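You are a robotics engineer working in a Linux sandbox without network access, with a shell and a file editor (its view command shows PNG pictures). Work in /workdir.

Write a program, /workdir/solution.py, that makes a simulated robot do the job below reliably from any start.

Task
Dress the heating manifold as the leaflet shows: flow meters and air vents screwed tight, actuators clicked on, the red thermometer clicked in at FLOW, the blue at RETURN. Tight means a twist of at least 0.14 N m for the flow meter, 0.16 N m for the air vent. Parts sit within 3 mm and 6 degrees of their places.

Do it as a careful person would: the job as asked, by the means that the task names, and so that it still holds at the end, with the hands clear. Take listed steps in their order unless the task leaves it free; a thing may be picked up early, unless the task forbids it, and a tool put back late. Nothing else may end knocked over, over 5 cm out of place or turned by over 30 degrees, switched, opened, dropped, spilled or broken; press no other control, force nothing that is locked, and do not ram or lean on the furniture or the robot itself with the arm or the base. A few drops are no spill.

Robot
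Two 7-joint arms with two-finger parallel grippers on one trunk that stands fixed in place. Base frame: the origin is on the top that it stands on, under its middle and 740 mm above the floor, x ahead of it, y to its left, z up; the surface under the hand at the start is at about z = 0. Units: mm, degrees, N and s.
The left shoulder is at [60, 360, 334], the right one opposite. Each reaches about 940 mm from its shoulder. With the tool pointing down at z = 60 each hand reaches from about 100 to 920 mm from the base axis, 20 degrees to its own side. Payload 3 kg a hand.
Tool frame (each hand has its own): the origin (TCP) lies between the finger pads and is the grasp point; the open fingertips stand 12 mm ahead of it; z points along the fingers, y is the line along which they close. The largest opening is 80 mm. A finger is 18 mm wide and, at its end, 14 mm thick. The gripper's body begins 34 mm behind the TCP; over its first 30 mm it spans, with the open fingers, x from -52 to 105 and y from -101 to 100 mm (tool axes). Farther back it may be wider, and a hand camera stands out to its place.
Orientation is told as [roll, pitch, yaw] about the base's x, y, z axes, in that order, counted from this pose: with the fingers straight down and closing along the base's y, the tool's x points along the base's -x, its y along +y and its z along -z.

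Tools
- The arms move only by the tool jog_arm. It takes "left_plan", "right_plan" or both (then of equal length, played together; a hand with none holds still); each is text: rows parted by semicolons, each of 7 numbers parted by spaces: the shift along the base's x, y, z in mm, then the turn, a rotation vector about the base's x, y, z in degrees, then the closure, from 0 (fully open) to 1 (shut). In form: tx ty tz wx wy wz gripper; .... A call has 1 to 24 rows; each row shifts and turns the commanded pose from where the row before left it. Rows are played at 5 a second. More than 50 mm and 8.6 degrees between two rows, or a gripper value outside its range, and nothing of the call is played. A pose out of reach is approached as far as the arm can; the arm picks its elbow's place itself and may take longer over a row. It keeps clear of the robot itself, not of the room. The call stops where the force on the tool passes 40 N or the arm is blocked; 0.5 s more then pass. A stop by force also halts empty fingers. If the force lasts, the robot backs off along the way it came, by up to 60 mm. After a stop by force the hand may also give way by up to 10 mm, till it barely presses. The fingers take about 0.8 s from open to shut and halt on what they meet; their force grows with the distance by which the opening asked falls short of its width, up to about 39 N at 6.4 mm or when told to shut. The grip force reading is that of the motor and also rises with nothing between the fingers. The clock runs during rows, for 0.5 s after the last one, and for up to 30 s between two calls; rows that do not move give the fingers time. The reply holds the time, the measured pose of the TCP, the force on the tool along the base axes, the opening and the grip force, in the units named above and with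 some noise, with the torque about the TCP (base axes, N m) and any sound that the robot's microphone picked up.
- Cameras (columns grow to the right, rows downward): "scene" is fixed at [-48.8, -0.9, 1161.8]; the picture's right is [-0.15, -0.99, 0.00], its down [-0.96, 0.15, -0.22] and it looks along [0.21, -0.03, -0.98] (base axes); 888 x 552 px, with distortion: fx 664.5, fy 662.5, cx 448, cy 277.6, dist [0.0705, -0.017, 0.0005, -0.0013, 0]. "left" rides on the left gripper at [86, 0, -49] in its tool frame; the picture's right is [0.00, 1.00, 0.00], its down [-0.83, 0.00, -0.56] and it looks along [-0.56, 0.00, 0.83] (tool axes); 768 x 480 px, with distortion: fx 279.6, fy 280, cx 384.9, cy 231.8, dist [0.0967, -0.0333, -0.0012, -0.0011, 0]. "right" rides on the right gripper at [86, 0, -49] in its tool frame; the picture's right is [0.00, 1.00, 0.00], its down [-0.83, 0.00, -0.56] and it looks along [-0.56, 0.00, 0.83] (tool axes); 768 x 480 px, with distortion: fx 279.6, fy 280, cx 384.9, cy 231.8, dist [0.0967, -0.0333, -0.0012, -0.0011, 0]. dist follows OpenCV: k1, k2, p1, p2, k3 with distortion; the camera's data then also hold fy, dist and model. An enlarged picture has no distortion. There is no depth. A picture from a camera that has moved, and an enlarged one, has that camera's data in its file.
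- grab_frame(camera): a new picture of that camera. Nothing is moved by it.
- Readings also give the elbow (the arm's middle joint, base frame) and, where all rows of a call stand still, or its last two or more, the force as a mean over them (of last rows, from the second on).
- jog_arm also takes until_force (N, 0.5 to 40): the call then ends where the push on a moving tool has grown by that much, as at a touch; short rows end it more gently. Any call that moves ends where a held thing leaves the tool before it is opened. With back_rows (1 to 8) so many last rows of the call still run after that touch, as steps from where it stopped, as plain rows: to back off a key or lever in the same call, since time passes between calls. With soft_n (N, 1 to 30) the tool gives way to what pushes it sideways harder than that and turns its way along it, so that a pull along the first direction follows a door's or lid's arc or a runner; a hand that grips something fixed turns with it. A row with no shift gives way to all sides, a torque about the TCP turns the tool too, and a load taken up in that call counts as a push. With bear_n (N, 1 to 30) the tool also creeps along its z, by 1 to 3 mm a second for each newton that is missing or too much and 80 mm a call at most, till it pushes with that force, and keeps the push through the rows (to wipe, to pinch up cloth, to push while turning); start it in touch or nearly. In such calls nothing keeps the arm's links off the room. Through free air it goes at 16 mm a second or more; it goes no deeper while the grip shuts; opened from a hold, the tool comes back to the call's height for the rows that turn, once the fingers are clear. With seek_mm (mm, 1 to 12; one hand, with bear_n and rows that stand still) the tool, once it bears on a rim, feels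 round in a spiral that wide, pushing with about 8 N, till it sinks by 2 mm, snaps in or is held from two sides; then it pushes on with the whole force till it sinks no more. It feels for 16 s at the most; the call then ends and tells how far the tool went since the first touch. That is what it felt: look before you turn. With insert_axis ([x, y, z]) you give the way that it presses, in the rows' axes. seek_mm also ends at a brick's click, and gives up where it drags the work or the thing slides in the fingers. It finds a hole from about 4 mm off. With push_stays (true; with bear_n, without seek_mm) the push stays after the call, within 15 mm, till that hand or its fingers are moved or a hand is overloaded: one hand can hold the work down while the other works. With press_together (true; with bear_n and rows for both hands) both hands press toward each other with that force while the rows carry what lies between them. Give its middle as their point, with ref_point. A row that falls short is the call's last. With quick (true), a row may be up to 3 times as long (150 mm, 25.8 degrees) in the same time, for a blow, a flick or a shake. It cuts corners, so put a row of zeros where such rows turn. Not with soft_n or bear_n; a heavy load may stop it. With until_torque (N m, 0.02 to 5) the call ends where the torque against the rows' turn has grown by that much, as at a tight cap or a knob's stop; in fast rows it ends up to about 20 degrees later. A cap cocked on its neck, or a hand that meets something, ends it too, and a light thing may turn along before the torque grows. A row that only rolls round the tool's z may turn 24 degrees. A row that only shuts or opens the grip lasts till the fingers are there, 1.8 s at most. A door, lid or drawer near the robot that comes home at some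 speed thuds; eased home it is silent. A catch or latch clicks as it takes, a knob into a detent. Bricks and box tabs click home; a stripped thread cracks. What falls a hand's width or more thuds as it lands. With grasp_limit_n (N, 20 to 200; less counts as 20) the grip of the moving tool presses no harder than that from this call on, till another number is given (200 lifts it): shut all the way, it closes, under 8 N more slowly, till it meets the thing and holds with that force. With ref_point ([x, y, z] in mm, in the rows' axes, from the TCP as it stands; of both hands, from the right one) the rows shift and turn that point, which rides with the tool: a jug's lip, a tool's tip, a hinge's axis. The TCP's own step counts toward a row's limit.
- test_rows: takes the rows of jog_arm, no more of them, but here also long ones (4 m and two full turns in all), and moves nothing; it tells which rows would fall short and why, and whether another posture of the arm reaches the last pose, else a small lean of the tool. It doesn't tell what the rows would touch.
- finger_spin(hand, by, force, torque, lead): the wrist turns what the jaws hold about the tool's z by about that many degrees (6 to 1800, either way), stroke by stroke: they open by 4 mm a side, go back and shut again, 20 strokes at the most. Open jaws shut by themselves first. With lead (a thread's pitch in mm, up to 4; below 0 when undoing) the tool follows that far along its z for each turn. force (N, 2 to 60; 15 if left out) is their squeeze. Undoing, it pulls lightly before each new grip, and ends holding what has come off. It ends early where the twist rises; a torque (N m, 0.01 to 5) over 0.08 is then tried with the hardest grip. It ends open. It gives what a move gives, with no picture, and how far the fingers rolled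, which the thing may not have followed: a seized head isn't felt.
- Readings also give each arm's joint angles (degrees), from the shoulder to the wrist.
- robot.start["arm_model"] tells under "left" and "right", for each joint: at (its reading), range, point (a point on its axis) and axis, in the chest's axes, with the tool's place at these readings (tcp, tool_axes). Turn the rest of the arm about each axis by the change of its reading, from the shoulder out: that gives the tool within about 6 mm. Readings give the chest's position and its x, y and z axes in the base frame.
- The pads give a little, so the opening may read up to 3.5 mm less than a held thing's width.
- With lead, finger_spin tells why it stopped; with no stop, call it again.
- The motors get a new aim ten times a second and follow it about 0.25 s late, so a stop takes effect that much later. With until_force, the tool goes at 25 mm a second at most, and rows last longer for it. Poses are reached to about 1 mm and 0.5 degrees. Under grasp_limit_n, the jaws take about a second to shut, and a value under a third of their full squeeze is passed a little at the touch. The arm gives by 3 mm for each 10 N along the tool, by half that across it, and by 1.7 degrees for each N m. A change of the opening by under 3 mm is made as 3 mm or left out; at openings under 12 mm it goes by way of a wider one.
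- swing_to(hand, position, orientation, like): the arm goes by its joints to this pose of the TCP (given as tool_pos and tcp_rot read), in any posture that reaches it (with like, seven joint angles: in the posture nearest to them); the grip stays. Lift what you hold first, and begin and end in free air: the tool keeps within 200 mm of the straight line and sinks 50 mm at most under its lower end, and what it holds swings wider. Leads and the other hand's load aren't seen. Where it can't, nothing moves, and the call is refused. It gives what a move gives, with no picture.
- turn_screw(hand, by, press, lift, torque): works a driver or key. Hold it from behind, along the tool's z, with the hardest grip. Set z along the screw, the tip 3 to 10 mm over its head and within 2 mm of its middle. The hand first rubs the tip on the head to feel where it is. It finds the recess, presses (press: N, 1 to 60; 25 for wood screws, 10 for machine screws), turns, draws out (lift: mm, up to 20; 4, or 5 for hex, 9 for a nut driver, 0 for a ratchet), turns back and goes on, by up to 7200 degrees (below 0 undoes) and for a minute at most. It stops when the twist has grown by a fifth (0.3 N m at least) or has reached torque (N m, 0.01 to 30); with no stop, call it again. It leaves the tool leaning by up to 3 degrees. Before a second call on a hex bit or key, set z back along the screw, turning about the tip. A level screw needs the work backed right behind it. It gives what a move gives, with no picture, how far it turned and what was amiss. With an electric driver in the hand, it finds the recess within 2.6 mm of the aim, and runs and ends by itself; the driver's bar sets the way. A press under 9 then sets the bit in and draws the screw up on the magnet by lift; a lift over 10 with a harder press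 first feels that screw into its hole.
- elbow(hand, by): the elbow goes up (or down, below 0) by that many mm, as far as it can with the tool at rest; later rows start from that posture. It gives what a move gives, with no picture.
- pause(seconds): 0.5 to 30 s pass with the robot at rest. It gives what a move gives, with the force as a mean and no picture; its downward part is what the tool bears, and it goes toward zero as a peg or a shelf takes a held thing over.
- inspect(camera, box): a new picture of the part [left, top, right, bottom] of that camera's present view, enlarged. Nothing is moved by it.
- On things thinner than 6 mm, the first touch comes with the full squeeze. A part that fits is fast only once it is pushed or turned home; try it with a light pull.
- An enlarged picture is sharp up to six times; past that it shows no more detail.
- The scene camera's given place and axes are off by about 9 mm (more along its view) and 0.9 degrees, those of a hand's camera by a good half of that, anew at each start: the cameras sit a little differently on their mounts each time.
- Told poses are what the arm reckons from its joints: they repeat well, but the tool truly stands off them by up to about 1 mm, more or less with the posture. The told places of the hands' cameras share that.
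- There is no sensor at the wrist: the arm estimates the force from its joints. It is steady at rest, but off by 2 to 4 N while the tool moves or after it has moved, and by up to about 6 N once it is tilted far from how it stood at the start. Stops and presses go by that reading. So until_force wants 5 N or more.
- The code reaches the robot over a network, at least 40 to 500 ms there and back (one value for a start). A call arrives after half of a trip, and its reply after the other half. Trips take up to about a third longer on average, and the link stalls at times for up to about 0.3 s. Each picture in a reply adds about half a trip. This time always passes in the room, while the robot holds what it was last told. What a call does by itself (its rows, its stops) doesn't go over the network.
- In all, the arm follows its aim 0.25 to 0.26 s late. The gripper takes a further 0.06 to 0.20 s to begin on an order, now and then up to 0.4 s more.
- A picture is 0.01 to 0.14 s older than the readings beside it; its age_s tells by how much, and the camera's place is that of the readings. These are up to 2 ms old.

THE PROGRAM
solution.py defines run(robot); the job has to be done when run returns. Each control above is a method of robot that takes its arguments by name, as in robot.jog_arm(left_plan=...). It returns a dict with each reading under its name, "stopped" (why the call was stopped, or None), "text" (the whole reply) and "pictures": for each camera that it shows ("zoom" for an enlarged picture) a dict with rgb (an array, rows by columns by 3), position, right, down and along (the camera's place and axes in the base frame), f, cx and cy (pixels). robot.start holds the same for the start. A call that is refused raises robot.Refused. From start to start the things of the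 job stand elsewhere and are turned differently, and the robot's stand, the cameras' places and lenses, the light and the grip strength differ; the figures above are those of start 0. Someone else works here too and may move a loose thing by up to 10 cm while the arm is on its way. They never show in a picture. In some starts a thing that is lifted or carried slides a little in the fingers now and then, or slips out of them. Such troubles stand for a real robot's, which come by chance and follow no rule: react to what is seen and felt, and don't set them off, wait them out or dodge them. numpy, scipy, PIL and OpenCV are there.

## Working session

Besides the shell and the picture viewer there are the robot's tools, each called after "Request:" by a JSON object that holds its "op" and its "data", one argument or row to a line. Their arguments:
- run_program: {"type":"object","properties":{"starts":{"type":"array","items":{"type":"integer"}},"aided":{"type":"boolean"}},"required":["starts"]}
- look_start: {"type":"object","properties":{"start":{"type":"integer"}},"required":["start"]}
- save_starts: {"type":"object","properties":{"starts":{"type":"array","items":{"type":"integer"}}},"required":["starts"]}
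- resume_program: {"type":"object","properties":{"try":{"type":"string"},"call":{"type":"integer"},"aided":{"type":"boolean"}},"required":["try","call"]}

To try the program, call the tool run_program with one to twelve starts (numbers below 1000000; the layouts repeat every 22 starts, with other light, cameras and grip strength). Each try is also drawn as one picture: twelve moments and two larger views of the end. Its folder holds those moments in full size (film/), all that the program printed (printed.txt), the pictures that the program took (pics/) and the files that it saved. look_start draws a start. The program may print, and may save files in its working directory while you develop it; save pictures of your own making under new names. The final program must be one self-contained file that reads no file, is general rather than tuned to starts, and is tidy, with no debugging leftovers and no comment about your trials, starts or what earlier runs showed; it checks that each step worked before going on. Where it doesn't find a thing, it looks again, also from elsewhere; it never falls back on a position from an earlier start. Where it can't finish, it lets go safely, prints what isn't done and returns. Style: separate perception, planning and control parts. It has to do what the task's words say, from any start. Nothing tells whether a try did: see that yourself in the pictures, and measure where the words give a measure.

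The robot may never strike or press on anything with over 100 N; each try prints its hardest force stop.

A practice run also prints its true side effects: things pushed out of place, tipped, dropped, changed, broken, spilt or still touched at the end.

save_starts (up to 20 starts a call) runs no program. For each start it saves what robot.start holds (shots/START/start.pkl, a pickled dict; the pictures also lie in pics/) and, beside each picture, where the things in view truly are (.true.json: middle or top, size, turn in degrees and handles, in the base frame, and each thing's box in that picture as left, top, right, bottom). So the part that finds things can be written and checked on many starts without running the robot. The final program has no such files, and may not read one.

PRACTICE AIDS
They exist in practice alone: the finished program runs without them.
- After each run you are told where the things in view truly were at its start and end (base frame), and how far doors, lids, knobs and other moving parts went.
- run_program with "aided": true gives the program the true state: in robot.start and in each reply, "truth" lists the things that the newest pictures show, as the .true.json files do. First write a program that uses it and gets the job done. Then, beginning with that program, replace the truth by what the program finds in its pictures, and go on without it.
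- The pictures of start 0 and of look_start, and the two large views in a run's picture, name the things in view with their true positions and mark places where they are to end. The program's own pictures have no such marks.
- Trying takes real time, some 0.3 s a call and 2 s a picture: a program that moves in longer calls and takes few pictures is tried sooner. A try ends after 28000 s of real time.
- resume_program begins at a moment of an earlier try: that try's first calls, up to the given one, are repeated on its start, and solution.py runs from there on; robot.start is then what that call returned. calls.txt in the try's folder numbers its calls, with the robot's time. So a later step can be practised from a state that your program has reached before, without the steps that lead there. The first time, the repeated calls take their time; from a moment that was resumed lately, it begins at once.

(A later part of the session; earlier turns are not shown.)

```bash
cd /workdir && cat src/50_plan.py
```

```text
@dataclass(frozen=True)
class Grip:
    """Fingers across a part: its width between them, the height on its axis where they meet it, how far they lean
    from the axis (the camera goes toward the top) and how far ahead of the TCP the axis passes.
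    On a lying part they may come down skewed about the vertical, to swing it into line as they shut, or rolled
    about its axis. On the table the part is let go with its axis at the tilt of release."""

    width: float
    height: float
    tilt: float = 0.0
    ahead: float = 0.0
    release: float = 0.0
    skew: float = 0.0
    roll: float = 0.0

    @cached_property
    def held(self):
        """The part's pose in the tool's frame."""
        R = turn(self.tilt * EY) @ TOOL_DOWN
        return Pose(self.height * UP - self.ahead * R[:, 2], R).inverse()

    @property
    def straddle(self):
        """The opening at which the fingers first touch the part."""
        skew = np.radians(abs(self.skew))
        return self.width / np.cos(skew) + 18 * np.tan(skew)

    @property
    def cost(self):
        """Skewed, slanted and shallow grips are less sure."""
        slant = abs(np.sin(np.radians(2 * self.tilt))) / 4
        return (abs(self.skew) + abs(self.roll)) / 50 + slant + ramp(self.ahead, 6, 12)

    def taking(self, kind, pose, pitch=10):
        """The poses of the tool in which it may take a part."""
        if abs(pose.axis[2]) > 0.95:
            spins = () if self.skew or self.roll else range(0, 360, pitch)
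        else:
            side = unit(np.cross(pose.axis, UP))
            pose = Pose(pose.p, np.column_stack([np.cross(side, pose.axis), side, pose.axis]))
            spins = (self.roll, self.roll + 180)
        tools = [pose * Pose(np.zeros(3), turn(spin * UP)) * self.held.inverse() for spin in spins]
        return [tool.turned(turn(self.skew * UP), tool.p) for tool in tools]

    def leaving(self, kind, taken, spot, heading):
        """The part's pose as it is let go at a spot, and the poses of the tool that have it there."""
        goal = kind.resting(spot, heading, self.release)
        return goal, replace(self, skew=0.0, roll=0.0).taking(kind, goal, 20)


@dataclass(frozen=True)
class Pinch:
    """Fingers that close along a part that lies at a tilt, from one opening down to a width, with the TCP ahead of
    the part's middle and above it. A leaning thermometer rises onto its rim between them."""

    width: float
    straddle: float
    along: float
    above: float
    release: float
    cost = 0.8

    def taking(self, kind, pose):
        if abs(angle_between(pose.axis, UP) - self.release) > 15:
            return []
        heading = heading_of(pose.axis)
        tcp = kind.middle(pose) + self.along * direction(heading) + self.above * UP
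        return [Pose(tcp, turn((heading + side + skew) * UP) @ turn(lean * EY) @ TOOL_DOWN)
                for side, skew, lean in grid([90, -90], [0, 12, -12], [*span(24, 6), 35, 45, 55])]

    def leaving(self, kind, taken, spot, heading):
        goal = kind.resting(spot, heading, self.release)
        return goal, [tool for tool in self.taking(kind, goal) if np.allclose(
            turn(-heading * UP) @ tool.R, turn(-heading_of(taken[0].axis) * UP) @ taken[1].R, atol=0.01)]


class Hook:
    """The lowest corner of a wide open finger, set into a ring or on top of another part to draw it over the table."""

    straddle, cost = 75, 0.0
    TURNS = [turn(yaw * UP) @ turn(pitch * EY) @ turn(roll * EX) @ TOOL_DOWN
             for yaw, pitch, roll in grid(range(0, 360, 12), (-20, 0, 20, 35, 48), (-32, -20, -8, 8, 20, 32))]

    def taking(self, kind, pose, way):
        touch = np.r_[kind.middle(pose)[:2], load_points(kind, pose)[:, 2].max() - 4] + 5 * way
        corners = grid([-9, 9], [-54, 54], [12]) @ np.transpose(self.TURNS, (0, 2, 1))
        return [Pose(touch - tips[tips[:, 2] < tips[:, 2].min() + 1].mean(0), R) for tips, R in zip(corners, self.TURNS)]


def ground_room(lean, above, roll=0.0, width=0.0):
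    """How far to draw a leaning hand back from a point so that it stays clear of the ground below that point."""
    lean, roll = np.radians(np.abs([lean, roll]))
    lowest = max(12 + 9 * np.tan(lean) + (width / 2 + 18) * np.tan(roll), 52 * np.tan(lean) - 45)
    return max(0.0, lowest - (above - 1.6) / np.cos(lean) / np.cos(roll))


def upright_grips(width, height, ground=0.0):
    """Grips on a standing part. The flattest one reaches in closest to the arms' bases, and is never held low."""
    heights = {tilt: height for tilt in (0, 15, -15, 25, -25, 35, 45)} | {55: max(height, 14.3)}
    return [Grip(width, at, tilt, ground_room(tilt, at - ground)) for tilt, at in heights.items()]


def lying_grips(kind, width, height, tilts, release, lying=None, skews=(0,), rolls=(0,)):
    """Grips on a part that rests at a tilt, its usual one unless another is given."""
    rests = [kind.tilts[0] if lying is None else lying, release]
    above = [kind.resting(np.zeros(3), 0, rest).at(height)[2] for rest in rests]
    return [Grip(width, height, tilt, max(ground_room(rests[0] - abs(tilt), above[0], roll, width),
                                          ground_room(rests[1] - abs(tilt), above[1])), release, skew, roll)
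            for skew, roll, tilt in grid(skews, rolls, tilts) if not (skew and roll)]


def cross_grips(kind, width, height, skews, rolls):
    """Grips with which a lying part is moved as it lies."""
    return lying_grips(kind, width, height, (90, -90, 70, -70, 110, -110, 130, -50, 145, -35), kind.tilts[0],
                       skews=(0, *skews, *-np.array(skews)), rolls=(0, *rolls, *-np.array(rolls)))


# Grips with which a part can be fitted, put on its foot elsewhere, and laid down elsewhere; the best come first.
FITTING = {METER: [Grip(16, 44)], VENT: [Grip(32, 37)], COLLAR: [Grip(34, 20)], RING: [Grip(33, 14)],
           ACTUATOR: [Grip(41, 38)], **{kind: upright_grips(40, 28, 18.4) + [Grip(40, 25, 60, 3)] for kind in DIALS}}
STANDING = {METER: upright_grips(16, 44) + lying_grips(METER, 16, 42, (72, 77, 67), 0),
            VENT: upright_grips(32, 35) + lying_grips(VENT, 32, 34, (63, 55, 70), 0, rolls=(0, 15, -15)),
            ACTUATOR: upright_grips(41, 36) + lying_grips(ACTUATOR, 41, 35, (63, 55, 70), 0, rolls=(0, 15, -15)),
            COLLAR: upright_grips(34, 12) + lying_grips(COLLAR, 34, 8, (75, 65), 32, rolls=(0, 15, -15)),
            RING: upright_grips(33, 9.5) + lying_grips(RING, 33, 5.5, (75, 65), 32, rolls=(0, 15, -15)),
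            RED_DIAL: [], BLUE_DIAL: []}
SHIFTING = {METER: [*cross_grips(METER, 16, 36, (20, 40, 55), ()), *cross_grips(METER, 16, 46, (20, 40), ()),
                    *cross_grips(METER, 24, 11, (20, 40), (12,)), Pinch(54, 58, 0, 4, 96.7), Pinch(54, 58, 0, 9, 96.7)],
            VENT: [*cross_grips(VENT, 32, 28, (20, 40), (12, 24)), Pinch(54, 56, 0, 2, 90), Pinch(54, 56, 0, 9, 90)],
            ACTUATOR: [*cross_grips(ACTUATOR, 41, 26, (20, 35), (12, 24)), Pinch(34, 56, 0, -6, 90),
                       *lying_grips(ACTUATOR, 41, 16, (143, 150), 95, lying=180)],
            COLLAR: [*cross_grips(COLLAR, 34, 8, (), (15,)), Pinch(16, 22, 0, 5, 90), Pinch(16, 22, 0, 18, 90)],
            RING: [*cross_grips(RING, 33, 5.5, (), (15,)), Pinch(11, 18, 0, 5, 90), Pinch(11, 18, 0, 18, 90)],
            **{kind: [*lying_grips(kind, 40, 25, (48, -48, 30, -30, 70, -70), 48.4),
                      *(Pinch(14, 70, 22, above, 48.4) for above in (24.5, 27)),
                      *lying_grips(kind, 40, 25, (155,), 100, lying=180), Pinch(14, 24, 9, 18, 90)] for kind in DIALS}}


@dataclass(eq=False)
class Seat:
    """Where a part ends, and the shape and pose of what it goes over or into there."""

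    name: str
    kind: Kind
    pose: Pose
    guide: Lathe
    base: Pose
    part: Part = None

    @property
    def mouth(self):
        """How far above its place the part meets the guide."""
        return self.base.at(self.guide.height)[2] - self.pose.p[2]

    @property
    def drop(self):
        """How far above its place the part is let go: a flow meter is longer than the fingers."""
        return 5.0 if self.kind is COLLAR else 0.0


def leaflet_steps(manifold):
    """All seats, in the leaflet's order."""
    bars = {"FLOW": manifold.FLOW, "RETURN": manifold.RETURN}

    def row(kind, guide, bar):
        bases = [manifold.on_bar(bars[bar], y) for y in manifold.CIRCUITS]
        return [Seat(f"{kind.name} {i}", kind, base, guide, base) for i, base in enumerate(bases, 1)]

    def end(kind, guide, bar, y, height):
        return Seat(f"{kind.name} at {bar}", kind, manifold.on_bar(bars[bar], y, height), guide,
                    manifold.on_bar(bars[bar], y))

    return [*row(METER, manifold.METER_STUD, "FLOW"),
            *(end(VENT, manifold.VENT_STUD, bar, manifold.VENT_END, 0.0) for bar in bars),
            *row(COLLAR, METER, "FLOW"),
            *(end(kind, manifold.WELL, bar, manifold.WELL_END, 1.6) for kind, bar in zip((RED_DIAL, BLUE_DIAL), bars)),
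            *row(RING, manifold.VALVE, "RETURN"), *row(ACTUATOR, RING, "RETURN")]


@dataclass
class Stop:
    """A pose of the tool that is reached straight down from a posture above it, with the jaws at an opening."""

    tool: Pose
    rise: float
    joints: np.ndarray
    opening: float
    cost: float

    @property
    def hover(self):
        return self.tool.shifted(self.rise * UP)


@dataclass
class Move:
    """One part is taken up and brought to a goal, where it is let go: its seat, or a better place on the table."""

    side: str
    part: Part
    grip: Grip | Pinch | Hook
    pick: Stop
    goal: Pose
    put: Stop
    seat: Seat = None

    @property
    def held(self):
        return self.put.tool.inverse() * self.goal

    @property
    def strain(self):
        """How hard the part is to take."""
        return self.pick.cost + self.grip.cost

    @property
    def cost(self):
        return self.strain + self.put.cost


class Reach:
    """The stops that one arm has among some solids, with the other arm parked."""

    RISE = 65.0

    def __init__(self, world, side, solids):
        self.side, self.chain, self.barred = side, world.chains[side], world.barred[side]
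        solids = solids + world.arm_solids(other(side), parked=True)
        self.for_arm, self.for_hand = Obstacles(solids), Obstacles(solids + KEEP_OUT)

    def _clearance(self, points, rise):
        """The gap that points keep beside things on their way down; negative if they touch something at its end."""
        if points[:, 2].min() < 1 or self.for_hand.gap(points, far=1) < 1:
            return -1.0
        return self.for_hand.gap(np.vstack([points + up * UP for up in (6, rise / 2, rise)]), far=14)

    def room(self, tool, width, rise=RISE):
        """The gap that the hand keeps on its way down, and the widest play of its jaws; None if it touches."""
        if tool.axis[2] > -0.25 or any(tool.is_near(barred, 15, 12) for barred in self.barred):
            return None
        body = self._clearance(tool(HAND_POINTS), rise)
        for play in (14, 8, 5, 2):
            if width + play <= 80 and body > play / 3:
                room = min(body, self._clearance(tool(finger_points(round(width + play))), rise))
                if room > play / 3:
                    return room, play
        return None

    def _stop(self, tool, opening, rise, cost):
        low = self.chain.solve(tool)
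        high = None if low is None else self.chain.solve(tool.shifted(rise * UP), low)
        if high is None or np.abs(high - low).max() > 35:
            return None
        gap = min(arm_gap(self.chain, q, self.for_arm) for q in (low, high))
        awkward = max(self.chain.awkwardness(q) for q in (low, high))
        if gap < 8 or awkward > 3:
            return None
        return Stop(tool, rise, high, opening, cost + awkward + ramp(gap, 30, 8) / 2 + abs(low[6] + 45) / 600)

    def stop(self, tools, width, rise=RISE):
        """The easiest stop at one of some poses of the tool, round something of a width; None if there is none."""
        best, stride = None, len(tools) // 18 + 1
        for batch in (tools[i::stride] for i in range(stride)):
            if best and best.cost < 0.4:
                break
            free = [(ramp(room[0], 14, 2) + 4 / room[1] - 0.3, width + room[1], tool)
                    for tool in batch if (room := self.room(tool, width, rise))]
            for cost, opening, tool in sorted(free, key=lambda entry: entry[0]):
                if best and best.cost < cost + 0.15:
                    break
                stop = self._stop(tool, opening, rise, cost)
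                if stop and (best is None or stop.cost < best.cost):
                    best = stop
        return best

    def free_spots(self, near):
        """Places on the table with room round them, those near a point and in easy reach first."""
        spots = grid(np.arange(180, 620, 50), np.arange(-550, 551, 50), [0])
        room = np.min([solid.distance(spots + 12 * UP) for solid in self.for_hand.solids], 0)
        reach = np.linalg.norm((spots - self.chain.shoulder)[:, :2], axis=1)
        cost = np.linalg.norm(spots - near, axis=1) / 400 + np.abs(reach - 440) / 150 + 2 * ramp(room, 130, 55)
        order = np.argsort(cost)
        return [tuple(spot) for spot in spots[order][room[order] > 55]]


class Planner:
    """Chooses the next move toward filling a seat: fit a part, else stand one up, else shift one into the open.
    If the seat's turn has not come yet, the seats before it count as filled by then."""

    def __init__(self, world, seat, before=()):
        self.world, self.seat = world, seat
        coming = [solid for earlier in before for solid in Part(earlier.kind, earlier.pose).solids]
        gone = [part for kind in {earlier.kind for earlier in before} - {seat.kind} for part in world.loose(kind)]
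        self.now = cache(lambda side, part: Reach(world, side, world.things([part])))
        self.then = cache(lambda side, part: Reach(world, side, world.things([part, *gone]) + coming))
        self.seating, self.handy = cache(self.seating), cache(self.handy)

    def seating(self, side, part, grip):
        """The stop at which an arm has a part over the seat."""
        seat = self.seat
        tools = grip.taking(seat.kind, seat.pose.shifted(seat.drop * UP), 4)
        return self.then(side, part).stop(tools, grip.width, seat.mouth - seat.drop + 48)

    def fits(self, part, pose):
        """Ways to fit a part from a pose; more slanted grips are tried only while none is easy."""
        moves = []
        for grip in FITTING[part.kind]:
            for side in HANDS:
                pick = self.then(side, part).stop(grip.taking(part.kind, pose), grip.straddle)
                if pick and (put := self.seating(side, part, grip)):
                    moves.append(Move(side, part, grip, pick, self.seat.pose.shifted(self.seat.drop * UP), put, self.seat))
            if any(move.cost < 1.2 for move in moves):
                break
        return moves

    def picks(self, grips, part, pose, reach):
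        """The easiest ways to take a part up with one of some grips, a few for each arm."""
        ways = []
        for side in HANDS:
            found = []
            for grip in sorted(grips, key=lambda grip: grip.cost):
                if sum(strain < grip.cost + 0.2 for strain, *_ in found) >= 3:
                    break
                if pick := reach(side, part).stop(grip.taking(part.kind, pose), grip.straddle):
                    found.append((pick.cost + grip.cost, side, grip, pick))
            ways += sorted(found, key=lambda entry: entry[0])[:3]
        return sorted(ways, key=lambda entry: entry[0])

    def handy(self, part, spot, heading, tilt):
        """Whether a part that rests at a spot is easy to fit from there, or to stand up for fitting."""
        pose = part.kind.resting(spot, heading, tilt)
        if any(move.pick.cost < 1 and move.put.cost < 1.8 for move in self.fits(part, pose)):
            return True
        return tilt > 0 and any(pick.cost < 1 for *_, pick in self.picks(STANDING[part.kind], part, pose, self.then))

    def _relocations(self, grips, part, pose):
        """Ways to bring a part to a handy spot with the easiest of some grips that will do."""
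        kind = part.kind
        for _, side, grip, pick in self.picks(grips, part, pose, self.now):
            reach, moves, tilt = self.now(side, part), [], kind.settled(grip.release)
            headings = range(0, 360, 45) if grip.release else (0,)
            for spot, heading in itertools.product(reach.free_spots(pose.p)[:20 if tilt else 50], headings):
                goal, tools = grip.leaving(kind, (pose, pick.tool), spot, heading)
                put = reach.stop(tools, grip.straddle)
                if put and put.cost < 1.6 and self.handy(part, spot, heading if tilt else 0, tilt):
                    moves.append(Move(side, part, grip, pick, goal, put))
                    if put.cost < 0.7 or len(moves) == 5:
                        break
            if moves:
                return moves
        return []

    def stands(self, part, pose):
        return self._relocations(STANDING[part.kind], part, pose)

    def shifts(self, part, pose):
        return self._relocations(SHIFTING[part.kind], part, pose)

    def drags(self, part, pose):
        """Ways to draw a part to a place close by where it is easier to take."""
        kind, hook, goals = part.kind, Hook(), []
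        things, body = Obstacles(self.world.things([part])), load_points(kind, pose.shifted(UP))
        for length, heading in grid((35, 60, 90), range(0, 360, 30)):
            shift = length * direction(heading)
            if things.gap(np.vstack([body + share * shift for share in (0.25, 0.5, 0.75, 1)]), far=1) > 0:
                goals.append((self.strain(part, pose.shifted(shift), 0.6) + length / 200, tuple(shift)))
        for _, shift in sorted(goal for goal in goals if goal[0] < 2)[:8]:
            moves, shift = [], np.array(shift)
            for side in HANDS:
                reach = self.now(side, part)
                tools = [tool for tool in hook.taking(kind, pose, unit(shift))
                         if all(reach.room(tool.shifted(share * shift), hook.straddle) for share in (0, 1, 0.5))]
                pick = reach.stop(tools, hook.straddle)
                if pick and (put := reach.stop([pick.tool.shifted(shift)], hook.straddle)):
                    moves.append(Move(side, part, hook, pick, pose.shifted(shift), put))
            if moves:
                return moves
        return []

    def next_move(self, parts, fitting=True):
        """The easiest move of one of the parts in a grip. One that has to be followed by others counts as harder."""
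        if not any(self.seating(side, parts[0], grip) for grip in FITTING[self.seat.kind] for side in HANDS):
            return None
        found = []
        for more, ways in ((0, self.fits), (2, self.stands), (4, self.shifts))[not fitting:]:
            if any(extra + move.strain < more + 0.5 for extra, move in found):
                break
            found += [(more, move) for part in parts for move in ways(part, part.pose)]
        return min(found, key=lambda entry: entry[0] + entry[1].cost)[1] if found else None

    def strain(self, part, pose, enough):
        """How hard a part will be to take from a pose when the seat's turn has come; less than enough is not sought."""
        least, kind = np.inf, part.kind
        for grip, side in itertools.product(FITTING[kind] + STANDING[kind] + SHIFTING[kind], HANDS):
            if least > max(enough, grip.cost):
                pick = self.then(side, part).stop(grip.taking(kind, pose), grip.straddle)
                least = min(least, pick.cost + grip.cost) if pick else least
        return least


class Agenda:
    """Decides which part is moved next."""

    def __init__(self, world):
        self.world, self.seats, self.lasting = world, leaflet_steps(world.manifold), []

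    @property
    def todo(self):
        return [seat for seat in self.seats if not seat.part]

    def _planner_for(self, kind):
        """A planner for the time at which the last part of a kind is fitted."""
        todo = self.todo
        last = max(i for i, seat in enumerate(todo) if seat.kind is kind)
        return Planner(self.world, todo[last], todo[:last])

    def _unblocking(self, part):
        """A move for the nearest loose neighbour of a part."""
        neighbours = [other for other in self.world.parts if not other.seated and other is not part]
        for other in sorted(neighbours, key=lambda other: np.linalg.norm(other.middle - part.middle)):
            if np.linalg.norm(other.middle - part.middle) > 140:
                break
            if move := self._planner_for(other.kind).next_move([other], fitting=False):
                return move
        return None

    def _freeing(self, part):
        """A move toward freeing a part that no grip gets at: if it is not its neighbours' fault, it is dragged."""
        alone = copy.copy(self.world)
        alone.parts = [other for other in self.world.parts if other.seated or other is part]
        if Planner(alone, self.todo[0]).strain(part, part.pose, 2.5) <= 2.5 and (move := self._unblocking(part)):
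            return move
        drags = self._planner_for(part.kind).drags(part, part.pose)
        return min(drags, key=lambda move: move.cost) if drags else self._unblocking(part)

    def _rescue(self):
        """A move for a part near the manifold that the parts still to be fitted would shut in."""
        for part in self.world.parts:
            near = min(solid.distance(part.middle[None])[0] for solid in self.world.manifold.bars) < 130
            if near and not part.seated and part.pose not in self.lasting:
                planner = self._planner_for(part.kind)
                if planner.strain(part, part.pose, 1.6) <= 1.6:
                    self.lasting.append(part.pose)
                elif move := planner.next_move([part], fitting=False) or self._freeing(part):
                    return move
        return None

    def next_move(self):
        """The next move toward filling the first empty seat; None if there is none."""
        seat = self.todo[0]
        planner, parts = Planner(self.world, seat), self.world.loose(seat.kind)
        if perched := [part for part in parts if part.perched]:
            return planner.next_move(perched)
        if move := self._rescue() or (parts and planner.next_move(parts)):
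            return move
        return next((move for part in parts if (move := self._freeing(part))), None)
```

```bash
cd /workdir && cat src/60_arm.py src/70_crew.py
```

```text
# ======================================================================================
# Control
# ======================================================================================

STILL = np.zeros(6)


class Trouble(Exception):
    """A step did not go as planned."""


class OutOfReach(Trouble):
    """An arm cannot get to where it was sent."""


@dataclass
class Load:
    """What a gripper holds: the part, its pose in the tool's frame and its width between the fingers."""

    part: Part
    held: Pose
    width: float


class Link:
    """Passes calls to the robot, and keeps its newest readings and what it has heard."""

    def __init__(self, robot):
        self.robot = robot
        self.readings, self.heard = dict(robot.start), ""

    def __call__(self, name, **arguments):
        try:
            reply = getattr(self.robot, name)(**arguments)
        except self.robot.Refused as refusal:
            raise Trouble(f"{name} was refused: {refusal}") from None
        if "time" in reply:
            self.readings = reply
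            self.heard += "".join(line for line in reply["text"].splitlines() if line.startswith("heard"))
        return reply


class Arm:
    """One arm with its gripper and its camera. Its aim is the pose that it was last told to hold."""

    def __init__(self, link, side):
        self.link, self.side, self.camera = link, side, Camera()
        start = link.robot.start
        chest = Pose(start["chest position"], np.transpose(start["chest axes"]))
        self.chain = Chain(start["arm_model"][side], chest)
        self.aim, self.opening = self.pose, self.width
        self.load, self.manifold = None, None

    def _read(self, name):
        return np.array(self.link.readings[f"{self.side}_{name}"], float)

    @property
    def pose(self):
        R = Rotation.from_euler("xyz", self._read("tcp_rot"), degrees=True).as_matrix()
        return Pose(self._read("tool_pos"), R @ TOOL_DOWN)

    @property
    def joints(self):
        return self._read("joint angles")

    @property
    def width(self):
        return float(self._read("grip_width"))

    @property
    def twist(self):
        """The torque with which the tool turns a screw in."""
        return float(-self._read("torque") @ self.aim.axis)

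    def _plan(self, rows):
        closure = np.clip(1 - self.opening / 80, 0, 1)
        return {f"{self.side}_plan": ";".join(" ".join(f"{value:.3f}" for value in (*row, closure)) for row in rows)}

    def jog(self, rows, **options):
        reply = self.link("jog_arm", **self._plan(rows), **options)
        for row in rows:
            self.aim = Pose(self.aim.p + row[:3], turn(row[3:]) @ self.aim.R)
        if reply["stopped"] or "bear_n" in options or not self.pose.is_near(self.aim, 4, 3):
            self.aim = self.pose
        self._check_load()
        return reply

    def line(self, target, step=30.0, **options):
        """Moves straight toward a pose."""
        offset = self.aim.offset_to(target)
        count = int(max(np.linalg.norm(offset[:3]) / step, np.linalg.norm(offset[3:]) / 8)) + 1
        self.jog([offset / count] * min(count, 23) + [STILL], **options)

    def settle(self, target):
        """Moves straight through free air to a pose, as exactly as the arm can."""
        self.line(target)
        if not self.pose.is_near(target, 1.3, 1):
            self.aim = self.pose
            self.line(target)
        if not self.pose.is_near(target, 2, 1.5):
            raise OutOfReach(f"the {self.side} arm does not get to its place")

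    def roll(self, angle):
        """Turns the tool about its own axis, the way that tightens a screw if the angle is positive."""
        count = int(abs(angle) / 15) + 1
        self.jog([np.r_[0, 0, 0, self.aim.axis * angle / count]] * count + [STILL])

    def make_room_to_roll(self, wanted):
        """Rolls toward the middle of the wrist's free arc; returns how far it can then roll either way."""
        room = []
        for way, to_limit in ((-1, self.chain.high[6] - self.joints[6]), (1, self.joints[6] - self.chain.low[6])):
            text = self.link("test_rows", **self._plan([np.r_[0, 0, 0, self.aim.axis * way * 8]] * 24))["text"]
            short = re.search(r"fall short: row (\d+)", text)
            room.append(min(to_limit, 8 * (int(short[1]) - 1.5) if short else 192))
        half = min(wanted, sum(room) / 2)
        self.roll(np.clip(0, half - room[0], room[1] - half))
        return half

    def push(self, force, rows=8, **options):
        """Bears straight down with a force."""
        self.jog([STILL] * rows, bear_n=force, insert_axis=[0, 0, -1], **options)

    def spin(self, angle, **options):
        """Turns a screw by strokes, as far as the wrist has room."""
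        self.link("finger_spin", hand=self.side, by=round(angle), **options)
        self.aim, self.opening = self.pose, self.width

    def swing(self, q):
        """Goes to a posture by the joints. A swing that is refused is made in halves, and a short one by rows."""
        target = self.chain.forward(q)[0]
        rpy = Rotation.from_matrix(target.R @ TOOL_DOWN.T).as_euler("xyz", degrees=True)
        try:
            reply = self.link("swing_to", hand=self.side, position=target.p.round(2).tolist(),
                              orientation=rpy.round(3).tolist(), like=np.round(q, 1).tolist())
            self.aim = target if self.pose.is_near(target, 4, 3) and not reply["stopped"] else self.pose
        except Trouble:
            if np.abs(q - self.joints).max() > 12:
                self.swing((self.joints + q) / 2)
                self.swing(q)
            else:
                self.line(target)
        self._check_load()
        if not self.pose.is_near(target, 10, 5):
            raise OutOfReach(f"the {self.side} arm stopped on its way")

    def _check_load(self):
        if self.load and self.width < self.load.width / 2:
            name, self.load = self.load.part.kind.name, None
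            raise Trouble(f"the {name} slipped out of the fingers")

    def grip(self, force=200):
        self.opening = 0.0
        self.jog([STILL] * 2, grasp_limit_n=force)

    def open(self, width):
        self.load, self.opening = None, width
        self.jog([STILL] * 2)

    def set_down(self):
        """Lowers the load onto whatever is below it, and lets go."""
        high = self.aim
        self.line(high.shifted(-high.p[2] * UP), until_force=8)
        self.open(min(80.0, self.width + 12))
        self.line(high)

    def _view(self, picture, screens):
        return View(picture, self.camera, [solid.moved(self.pose) for solid in fingers(self.width)] + screens)

    def picture(self, screens):
        return self._view(self.link("grab_frame", camera=self.side)["pictures"][self.side], screens)

    def close_up(self, point, radius, screens):
        """An enlarged picture of a ball round a point."""
        lens = self._view(self.link.robot.start["pictures"][self.side], [])
        local = (self.pose * HAND_CAMERA * self.camera.error).local(point)
        half = np.minimum(lens.focal[0] * radius / max(local[2], 20) * np.array([1.6, 1]), lens.size / 2)
        middle = np.clip(lens.image(local), half, lens.size - half)
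        box = np.round(np.r_[middle - half, middle + half]).astype(int).tolist()
        return self._view(self.link("inspect", camera=self.side, box=box)["pictures"]["zoom"], screens)


class Crew:
    """The two arms in their world: moving through free air and looking about."""

    SURVEY = {"left": ((235, 330, 18), (-30, 330, 3), (-50, 120, 3), (170, 110, 3)),
              "right": ((235, -480, 18), (-20, -480, 3), (-50, -230, 3), (200, -240, 12))}

    def __init__(self, robot):
        self.link = Link(robot)
        self.arms = {side: Arm(self.link, side) for side in HANDS}
        self.world = World({side: arm.chain for side, arm in self.arms.items()})
        self.doubted, self.swings = [], itertools.cycle((45, -45, 0))

    def note_postures(self):
        self.world.joints = {side: arm.joints for side, arm in self.arms.items()}

    def body(self, arm):
        hand = hand_points(round(arm.width))
        return np.vstack([hand, load_points(arm.load.part.kind, arm.load.held)]) if arm.load else hand

    def travel(self, arm, goal):
        """Goes to a posture through free air, and by another way if the first one is blocked."""
        shunned = []
        while len(shunned) < 3:
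            self.note_postures()
            stops = Router(self.world, arm.side, self.body(arm), shunned).route(arm.joints, goal)
            if stops is None:
                break
            try:
                for q in stops:
                    arm.swing(q)
                return
            except OutOfReach:
                if np.abs(arm.joints - goal).max() < 12:
                    break
                shunned.append(arm.joints + 15 * unit(q - arm.joints))
        raise OutOfReach(f"the {arm.side} arm finds no free way")

    def park(self, arm):
        goal = self.world.parked(arm.side)
        if np.abs(arm.joints - goal).max() > 8:
            self.travel(arm, goal)

    def screens(self, arm):
        """What may hide things from a hand camera, besides the parts."""
        self.note_postures()
        return self.world.furniture() + self.world.arm_solids(other(arm.side))

    def face(self, arm, target, distance, heading, lean):
        """Brings a hand camera to look at a point; tells whether it got there."""
        self.note_postures()
        options = vantages(self.world, arm.side, target, distance, heading, lean, self.body(arm))
        for q in itertools.islice(options, 3):
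            try:
                self.travel(arm, q)
            except Trouble:
                continue
            arm.jog([STILL])
            return True
        return False

    def take_turn(self, arm):
        """Gives the table to one arm."""
        self.park(self.arms[other(arm.side)])

    def _sweep(self, arm, heading=0):
        """Wide pictures of this arm's half of the table."""
        self.take_turn(arm)
        return [arm.picture(self.screens(arm)) for x, y, lean in self.SURVEY[arm.side]
                if self.face(arm, self.world.manifold.pose([x, y, 0]), 330, heading, lean)]

    def _circle(self, arm, offset=0):
        """Wide and enlarged pictures of the manifold from three sides."""
        wide, close = [], []
        middle, way = self.world.manifold.pose(Manifold.MIDDLE), 1 if arm.side == "right" else -1
        for heading, radius in ((0, 125), (90, 160), (170, 125)):
            if self.face(arm, middle, 250, way * (heading + offset), 24):
                wide.append(arm.picture(self.screens(arm)))
                close.append(arm.close_up(middle, radius, self.screens(arm)))
        return wide, close

    def _spot_manifold(self):
        """Finds the manifold roughly: in the scene camera, with the arms out of the way if need be, else by hand."""
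        scene = View(self.link.robot.start["pictures"]["scene"], Camera())
        learn_table(scene.camera, [scene])
        if manifold := find_manifold([scene]):
            return manifold
        for arm in self.arms.values():
            self.park(arm)
        if manifold := find_manifold([View(self.link("grab_frame", camera="scene")["pictures"]["scene"], scene.camera)]):
            return manifold
        for arm in self.arms.values():
            self.take_turn(arm)
            if self.face(arm, np.array([350.0, 0, 0]), 450, 0, 20):
                view = arm.picture(self.screens(arm))
                learn_table(arm.camera, [view])
                if manifold := find_manifold([view]):
                    return manifold
        raise Trouble("the manifold is nowhere to be seen")

    def survey(self):
        """Finds the manifold, the leaflet and the parts, and calibrates both hand cameras on the manifold."""
        world, wide, close = self.world, {}, {}
        world.manifold = self._spot_manifold()
        for side, arm in self.arms.items():
            sweep, (circle, close[side]) = self._sweep(arm), self._circle(arm)
            wide[side] = sweep + circle
            learn_table(arm.camera, wide[side])
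        rough = find_manifold(sum(wide.values(), [])) or world.manifold
        for side, arm in self.arms.items():
            arm.manifold = calibrate(arm.camera, wide[side] + close[side], rough)
        left, right = (arm.manifold.pose for arm in self.arms.values())
        world.manifold = Manifold(flat_pose(*(left.p + right.p)[:2] / 2, heading_of(left.R[:, 0] + right.R[:, 0])))
        world.leaflet = find_leaflet(sum(wide.values(), []), world.manifold)
        world.surveyed = True
        self._recount([view.behind(world.furniture()) for side in HANDS for view in wide[side] + close[side]])

    def _recount(self, views, middle=None, reach=(360, 650)):
        """Forgets the loose parts that the pictures show to be gone, and notes those that were missing."""
        world = self.world
        middle = [340, world.manifold.pose.p[1]] if middle is None else middle
        world.parts = [part for part in world.parts if part.seated or not is_gone(views, part.kind, part.pose)]
        for _, kind, pose in find_parts(views, world.manifold, world.missing(), middle, reach, world.things()):
            doubts = sum(part.kind is kind and np.linalg.norm(part.middle - kind.middle(pose)) < 8
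                         for part in self.doubted)
            if kind in world.missing() and doubts < 2:
                world.parts.append(Part(kind, pose))

    def doubt(self, part):
        """A close look did not show a part where it was thought to be."""
        self.world.parts.remove(part)
        self.doubted.append(Part(part.kind, part.pose))

    def search_near(self, arm, point):
        """Looks from two sides at the table round a point."""
        point = np.r_[point[:2], 0]
        self.take_turn(arm)
        heading = heading_of(point - arm.chain.shoulder)
        views = [arm.picture(self.screens(arm)) for swing in (-45, 45) if self.face(arm, point, 260, heading + swing, 12)]
        self._recount(views, point, (170, 170))

    def search_everywhere(self):
        """Looks over the whole table, from other sides each time."""
        swing = next(self.swings)
        self._recount([view for arm in self.arms.values()
                       for view in self._sweep(arm, swing) + self._circle(arm, swing)[0]])
```

```bash
cd /workdir && cat src/75_handling.py src/80_job.py
```

```text
class Handling:
    """One move of one part, each step of it checked by sight or by feel."""

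    PITCH = 1.5
    # The squeeze under which the fingers slip on a screwed part at about twice the twist that makes it tight.
    TIGHTENING = {METER: 200, VENT: 25}
    FIRM_TWIST = 0.2
    CLICKING = (ACTUATOR, *DIALS)

    def __init__(self, crew, move):
        self.crew, self.world, self.move = crew, crew.world, move
        self.arm, self.part, self.kind = crew.arms[move.side], move.part, move.part.kind
        self.stop, self.pick = move.pick, move.pick.tool

    def run(self):
        if isinstance(self.move.grip, Hook):
            self._drag()
            return
        self._take()
        self._approach(self.move.put)
        if self.move.seat:
            self._fit(self.move.seat)
        else:
            self._put_down(self.move.goal)

    def recover(self):
        """After trouble: frees the hand, puts back what it holds and looks for what has moved or fallen."""
        arm, seat, place = self.arm, self.move.seat, self.arm.pose.p
        if arm.opening == 0 and not arm.load:
            arm.open(self.stop.opening)
        if np.linalg.norm((place - self.stop.tool.p)[:2]) < 90 and place[2] < self.stop.hover.p[2] - 3:
            self._rise()
        if arm.load:
            self._approach(self.move.pick)
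            self._lower(self.pick, 10)
            self._let_go(self.part.pose)
            place = self.pick.p
        elif seat and self.part not in self.world.parts and np.linalg.norm((place - seat.pose.p)[:2]) < 50:
            self._approach(self.move.put)
            self._see_on_seat(seat, self._as_seen(seat.pose), fastened=False)
        if not self.part.seated:
            self.crew.search_near(arm, place)

    def _close_up(self, shape, pose, screens=()):
        radius = np.hypot(shape.radius, shape.height / 2) + 12
        around = [solid for part in self.world.parts if np.linalg.norm((part.pose.p - pose.p)[:2]) > 8
                  for solid in part.solids]
        return self.arm.close_up(pose.at(shape.height / 2), radius, [*self.crew.screens(self.arm), *around, *screens])

    def _as_seen(self, pose):
        """A pose on the manifold as this arm and its camera have it."""
        return self.arm.manifold.pose * self.world.manifold.pose.inverse() * pose

    def _approach(self, stop):
        self.stop = stop
        self.crew.travel(self.arm, stop.joints)
        self.arm.settle(stop.hover)

    def _rise(self):
        aim = self.arm.aim
        self.arm.line(Pose([*aim.p[:2], self.stop.hover.p[2]], aim.R))

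    def _lower(self, target, force):
        """Goes down to a pose, unless something is in the way; returns how far short of it the tool stays."""
        self.arm.line(target, until_force=force)
        return self.arm.pose.p[2] - target.p[2]

    def _see_part(self):
        """Measures where the part rests under the hand; tells whether it is there."""
        part, view = self.part, self._close_up(self.kind, self.part.pose)
        if part.perched:
            pose, score = locate_fitted(view, self.kind, part.pose)
        else:
            pose, score = locate_resting([view], self.kind, part.pose, self.world.manifold)
        if score > LIKELY:
            part.pose = pose
        return score > LIKELY

    def _reach_for_part(self):
        """Brings the open hand over the part, and aims it anew by what it sees there."""
        arm, part, stop = self.arm, self.part, self.move.pick
        self.crew.take_turn(arm)
        arm.open(stop.opening)
        self._approach(stop)
        planned = Part(self.kind, part.pose)
        if not self._see_part():
            self.crew.doubt(part)
            raise Trouble(f"the {self.kind.name} is not where it was expected")
        swing = np.eye(3) if abs(part.pose.axis[2]) > 0.95 else turn_onto(planned.pose.axis, part.pose.axis)
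        self.pick = stop.tool.turned(swing, planned.middle).shifted(part.middle - planned.middle)
        arm.settle(self.pick.shifted((stop.rise - 8) * UP))

    def _drag(self):
        shift = self.move.goal.p - self.part.pose.p
        self._reach_for_part()
        if self._lower(self.pick, 8) > 8:
            raise Trouble(f"the fingers met something on their way to the {self.kind.name}")
        self.stop, self.part.pose = self.move.put, self.part.pose.shifted(shift)
        self.arm.line(self.arm.aim.shifted(shift), until_force=20)
        self._rise()
        self._look_after()

    def _look_after(self):
        """Looks for the part where it has just been left."""
        if not self._see_part():
            self.world.parts.remove(self.part)
            self.crew.search_near(self.arm, self.part.middle)

    def _take(self):
        arm, part, grip = self.arm, self.part, self.move.grip
        self._reach_for_part()
        if self._lower(self.pick, 14) > 2.5:
            raise Trouble(f"the fingers met something on their way to the {self.kind.name}")
        if part.perched:
            self._loosen()
        arm.grip()
        self.world.parts.remove(part)
        if not grip.width - 5 < arm.width < grip.straddle + 3:
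            raise Trouble(f"the fingers did not close on the {self.kind.name}")
        arm.load = Load(part, self.move.held, arm.width)
        self._rise()

    def _loosen(self):
        """Frees a part that is perched on its seat, with no more than a light pull."""
        arm = self.arm
        if self.kind in self.TIGHTENING:
            arm.make_room_to_roll(90)
            arm.spin(-1800, force=40, lead=-self.PITCH)
        arm.grip()
        if self._lower(arm.aim.shifted(8 * UP), 10) < -2:
            raise Trouble(f"the {self.kind.name} is stuck")

    def _see_load(self):
        """Measures how the part sits in the fingers."""
        arm, tool = self.arm, self.arm.pose
        expected = tool * arm.load.held
        pose, score = locate_held(self._close_up(self.kind, expected), self.kind, expected, tool)
        if score < LIKELY:
            raise Trouble(f"the {self.kind.name} does not sit in the fingers as it should")
        arm.load.held = tool.inverse() * pose

    def _tool_for(self, goal, share=1.0):
        """The pose of the tool that has the load at a goal and takes out a share of its lean; None if it has no room."""
        tool = self.stop.tool
        pose = tool * self.arm.load.held
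        righting = turn(share * turn_vector(turn_onto(pose.axis, goal.axis)))
        tool = tool.turned(righting, pose.p).shifted(goal.p - pose.p)
        hand = tool(hand_points(round(self.arm.width + 4)))
        return tool if min(hand[:, 2].min(), Obstacles(self.world.things()).gap(hand)) > -2 else None

    def _let_go(self, pose):
        self.part.pose = pose
        self.world.parts.append(self.part)
        self.arm.open(self.stop.opening)
        self._rise()

    def _put_down(self, goal):
        tool, release = self.stop.tool, self.move.grip.release
        if not release:
            self._see_load()
            tool = self._tool_for(goal) or self._tool_for(goal, 0.5) or self._tool_for(goal, 0) or tool
        self.arm.settle(tool.shifted(25 * UP))
        if self._lower(tool.shifted(-0.5 * UP), 12) > 15:
            raise Trouble(f"something is in the way of putting the {self.kind.name} down")
        spot = self.world.manifold.ground(self.kind.middle(goal))
        self.part.perched = False
        self._let_go(self.kind.resting(spot, heading_of(goal.axis), self.kind.settled(release)))
        self._look_after()

    def _see_seat(self, seat):
        """The seat's pose as the camera sees it past the load."""
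        arm, base = self.arm, self._as_seen(seat.base)
        view = self._close_up(seat.guide, base, [solid.moved(arm.pose * arm.load.held) for solid in self.kind.solids])
        return self._as_seen(seat.pose).shifted(locate_guide(view, seat.guide, base))

    def _height_over(self, pose):
        return (self.arm.pose * self.arm.load.held).p[2] - pose.p[2]

    def _insert(self, seat, pose):
        """Brings the part over or into its guide; tells whether it passed the rim."""
        arm, tool = self.arm, self._tool_for(pose.shifted(seat.drop * UP))
        if tool is None:
            raise Trouble(f"the {self.kind.name} has slid too far in the fingers")
        above = tool.shifted((seat.mouth - seat.drop + 6) * UP)
        if self._lower(above, 16) > 5:
            return False
        arm.settle(above)
        if seat.drop:
            return self._lower(tool, 16) < 3
        arm.push(8, 14)
        if self._height_over(pose) > seat.mouth - 2.5:
            arm.push(10, seek_mm=4)
        return self._height_over(pose) < seat.mouth - 2.5

    def _click(self):
        """Presses the part home; tells whether it snapped in."""
        for force in (16, 27, 34):
            if "snap" not in self.arm.link.heard:
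                self.arm.push(force)
        return "snap" in self.arm.link.heard

    def _embrace(self, pose, height):
        """Puts the open fingers squarely round a part that stands at a height on its thread."""
        arm, grip = self.arm, self.move.grip
        arm.open(grip.width + 10)
        arm.settle(Pose(pose.at(grip.height + height), turn_onto(arm.aim.axis, -UP) @ arm.aim.R))

    def _screw(self, pose, height):
        """Runs the part down its thread, and goes on by single strokes until the fingers keep slipping on it."""
        arm, firm = self.arm, 0
        self._embrace(pose, height)
        arm.make_room_to_roll(90)
        if height > 1:
            arm.spin(360 * (height - 0.7) / self.PITCH, force=15, lead=self.PITCH)
        arm.spin(480, force=15, lead=self.PITCH, torque=0.25)
        self._embrace(pose, 0)
        half = arm.make_room_to_roll(40)
        arm.roll(-half)
        for _ in range(int(1800 / max(2 * half, 30))):
            arm.grip(self.TIGHTENING[self.kind])
            arm.roll(2 * half)
            firm = firm + 1 if arm.twist > self.FIRM_TWIST else 0
            if firm == 2:
                return
            arm.open(self.move.grip.width + 10)
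            arm.roll(-2 * half)
        raise Trouble(f"the {self.kind.name} does not come tight")

    def _see_on_seat(self, seat, pose, fastened):
        """Notes whether the part is on its seat, and whether it is home there."""
        part = self.part
        seen, score = locate_fitted(self._close_up(self.kind, pose), self.kind, pose)
        self.world.parts = [known for known in self.world.parts if known is not part]
        if score > LIKELY:
            part.seated = seen.p[2] - pose.p[2] < 2 and (fastened or self.kind in (COLLAR, RING))
            part.pose, part.perched = seat.pose if part.seated else seen, not part.seated
            self.world.parts.append(part)

    def _fit(self, seat):
        arm = self.arm
        for _ in range(3):
            self._see_load()
            pose = self._see_seat(seat)
            arm.link.heard = ""
            if self._insert(seat, pose) and (self.kind not in self.CLICKING or self._click()):
                break
            self._rise()
        else:
            raise Trouble(f"the {seat.name} does not go on")
        if self.kind in self.TIGHTENING:
            self._screw(pose, self._height_over(pose))
        self._let_go(seat.pose)
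        self._see_on_seat(seat, pose, fastened=True)
        if not self.part.seated:
            raise Trouble(f"the {seat.name} is not seen home on its place")


# ======================================================================================
# The job
# ======================================================================================


class Job:
    """Fills the seats one after the other."""

    MOVES_PER_SEAT = 20

    def __init__(self, robot):
        self.crew = Crew(robot)
        self.world, self.agenda, self.failed = self.crew.world, None, []

    def _carry_out(self, move):
        """Makes a move; a pose of the tool at which things go wrong again is avoided from then on."""
        handling = Handling(self.crew, move)
        try:
            handling.run()
        except Trouble as trouble:
            print(f"Trying again: {trouble}.")
            tool = handling.stop.tool
            if isinstance(trouble, OutOfReach) or sum(tool.is_near(pose, 15, 12) for pose in self.failed) > 1:
                self.world.barred[move.side].append(tool)
            self.failed.append(tool)
            self._recover(handling)
            if handling.kind in self.world.missing():
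                self.crew.search_everywhere()
        if move.part.seated:
            move.seat.part = move.part

    @staticmethod
    def _recover(handling):
        for _ in range(2):
            try:
                return handling.recover()
            except Trouble as trouble:
                print(f"Trying again: {trouble}.")
        return handling.recover()

    def _fill(self, seat):
        searches = 0
        for _ in range(self.MOVES_PER_SEAT):
            if move := self.agenda.next_move():
                self._carry_out(move)
                if seat.part:
                    return
            elif searches < 3:
                searches += 1
                self.crew.search_everywhere()
            else:
                raise Trouble(f"there is no {seat.kind.name} that the arms can get at")
        raise Trouble(f"the {seat.name} could not be fitted")

    def work(self):
        self.crew.survey()
        self.agenda = Agenda(self.world)
        while self.agenda.todo:
            self._fill(self.agenda.todo[0])

    def let_go(self):
        for arm in self.crew.arms.values():
            if arm.load:
                arm.set_down()

    def withdraw(self):
        for arm in self.crew.arms.values():
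            self.crew.park(arm)

    def report(self):
        left = [seat.name for seat in self.agenda.todo] if self.agenda else ["everything"]
        print(f"Not done: {', '.join(left)}." if left else "The manifold is dressed.")


def run(robot):
    job = Job(robot)
    for step in (job.work, job.let_go, job.withdraw):
        try:
            step()
        except Trouble as trouble:
            print(f"Giving up: {trouble}.")
    job.report()
```

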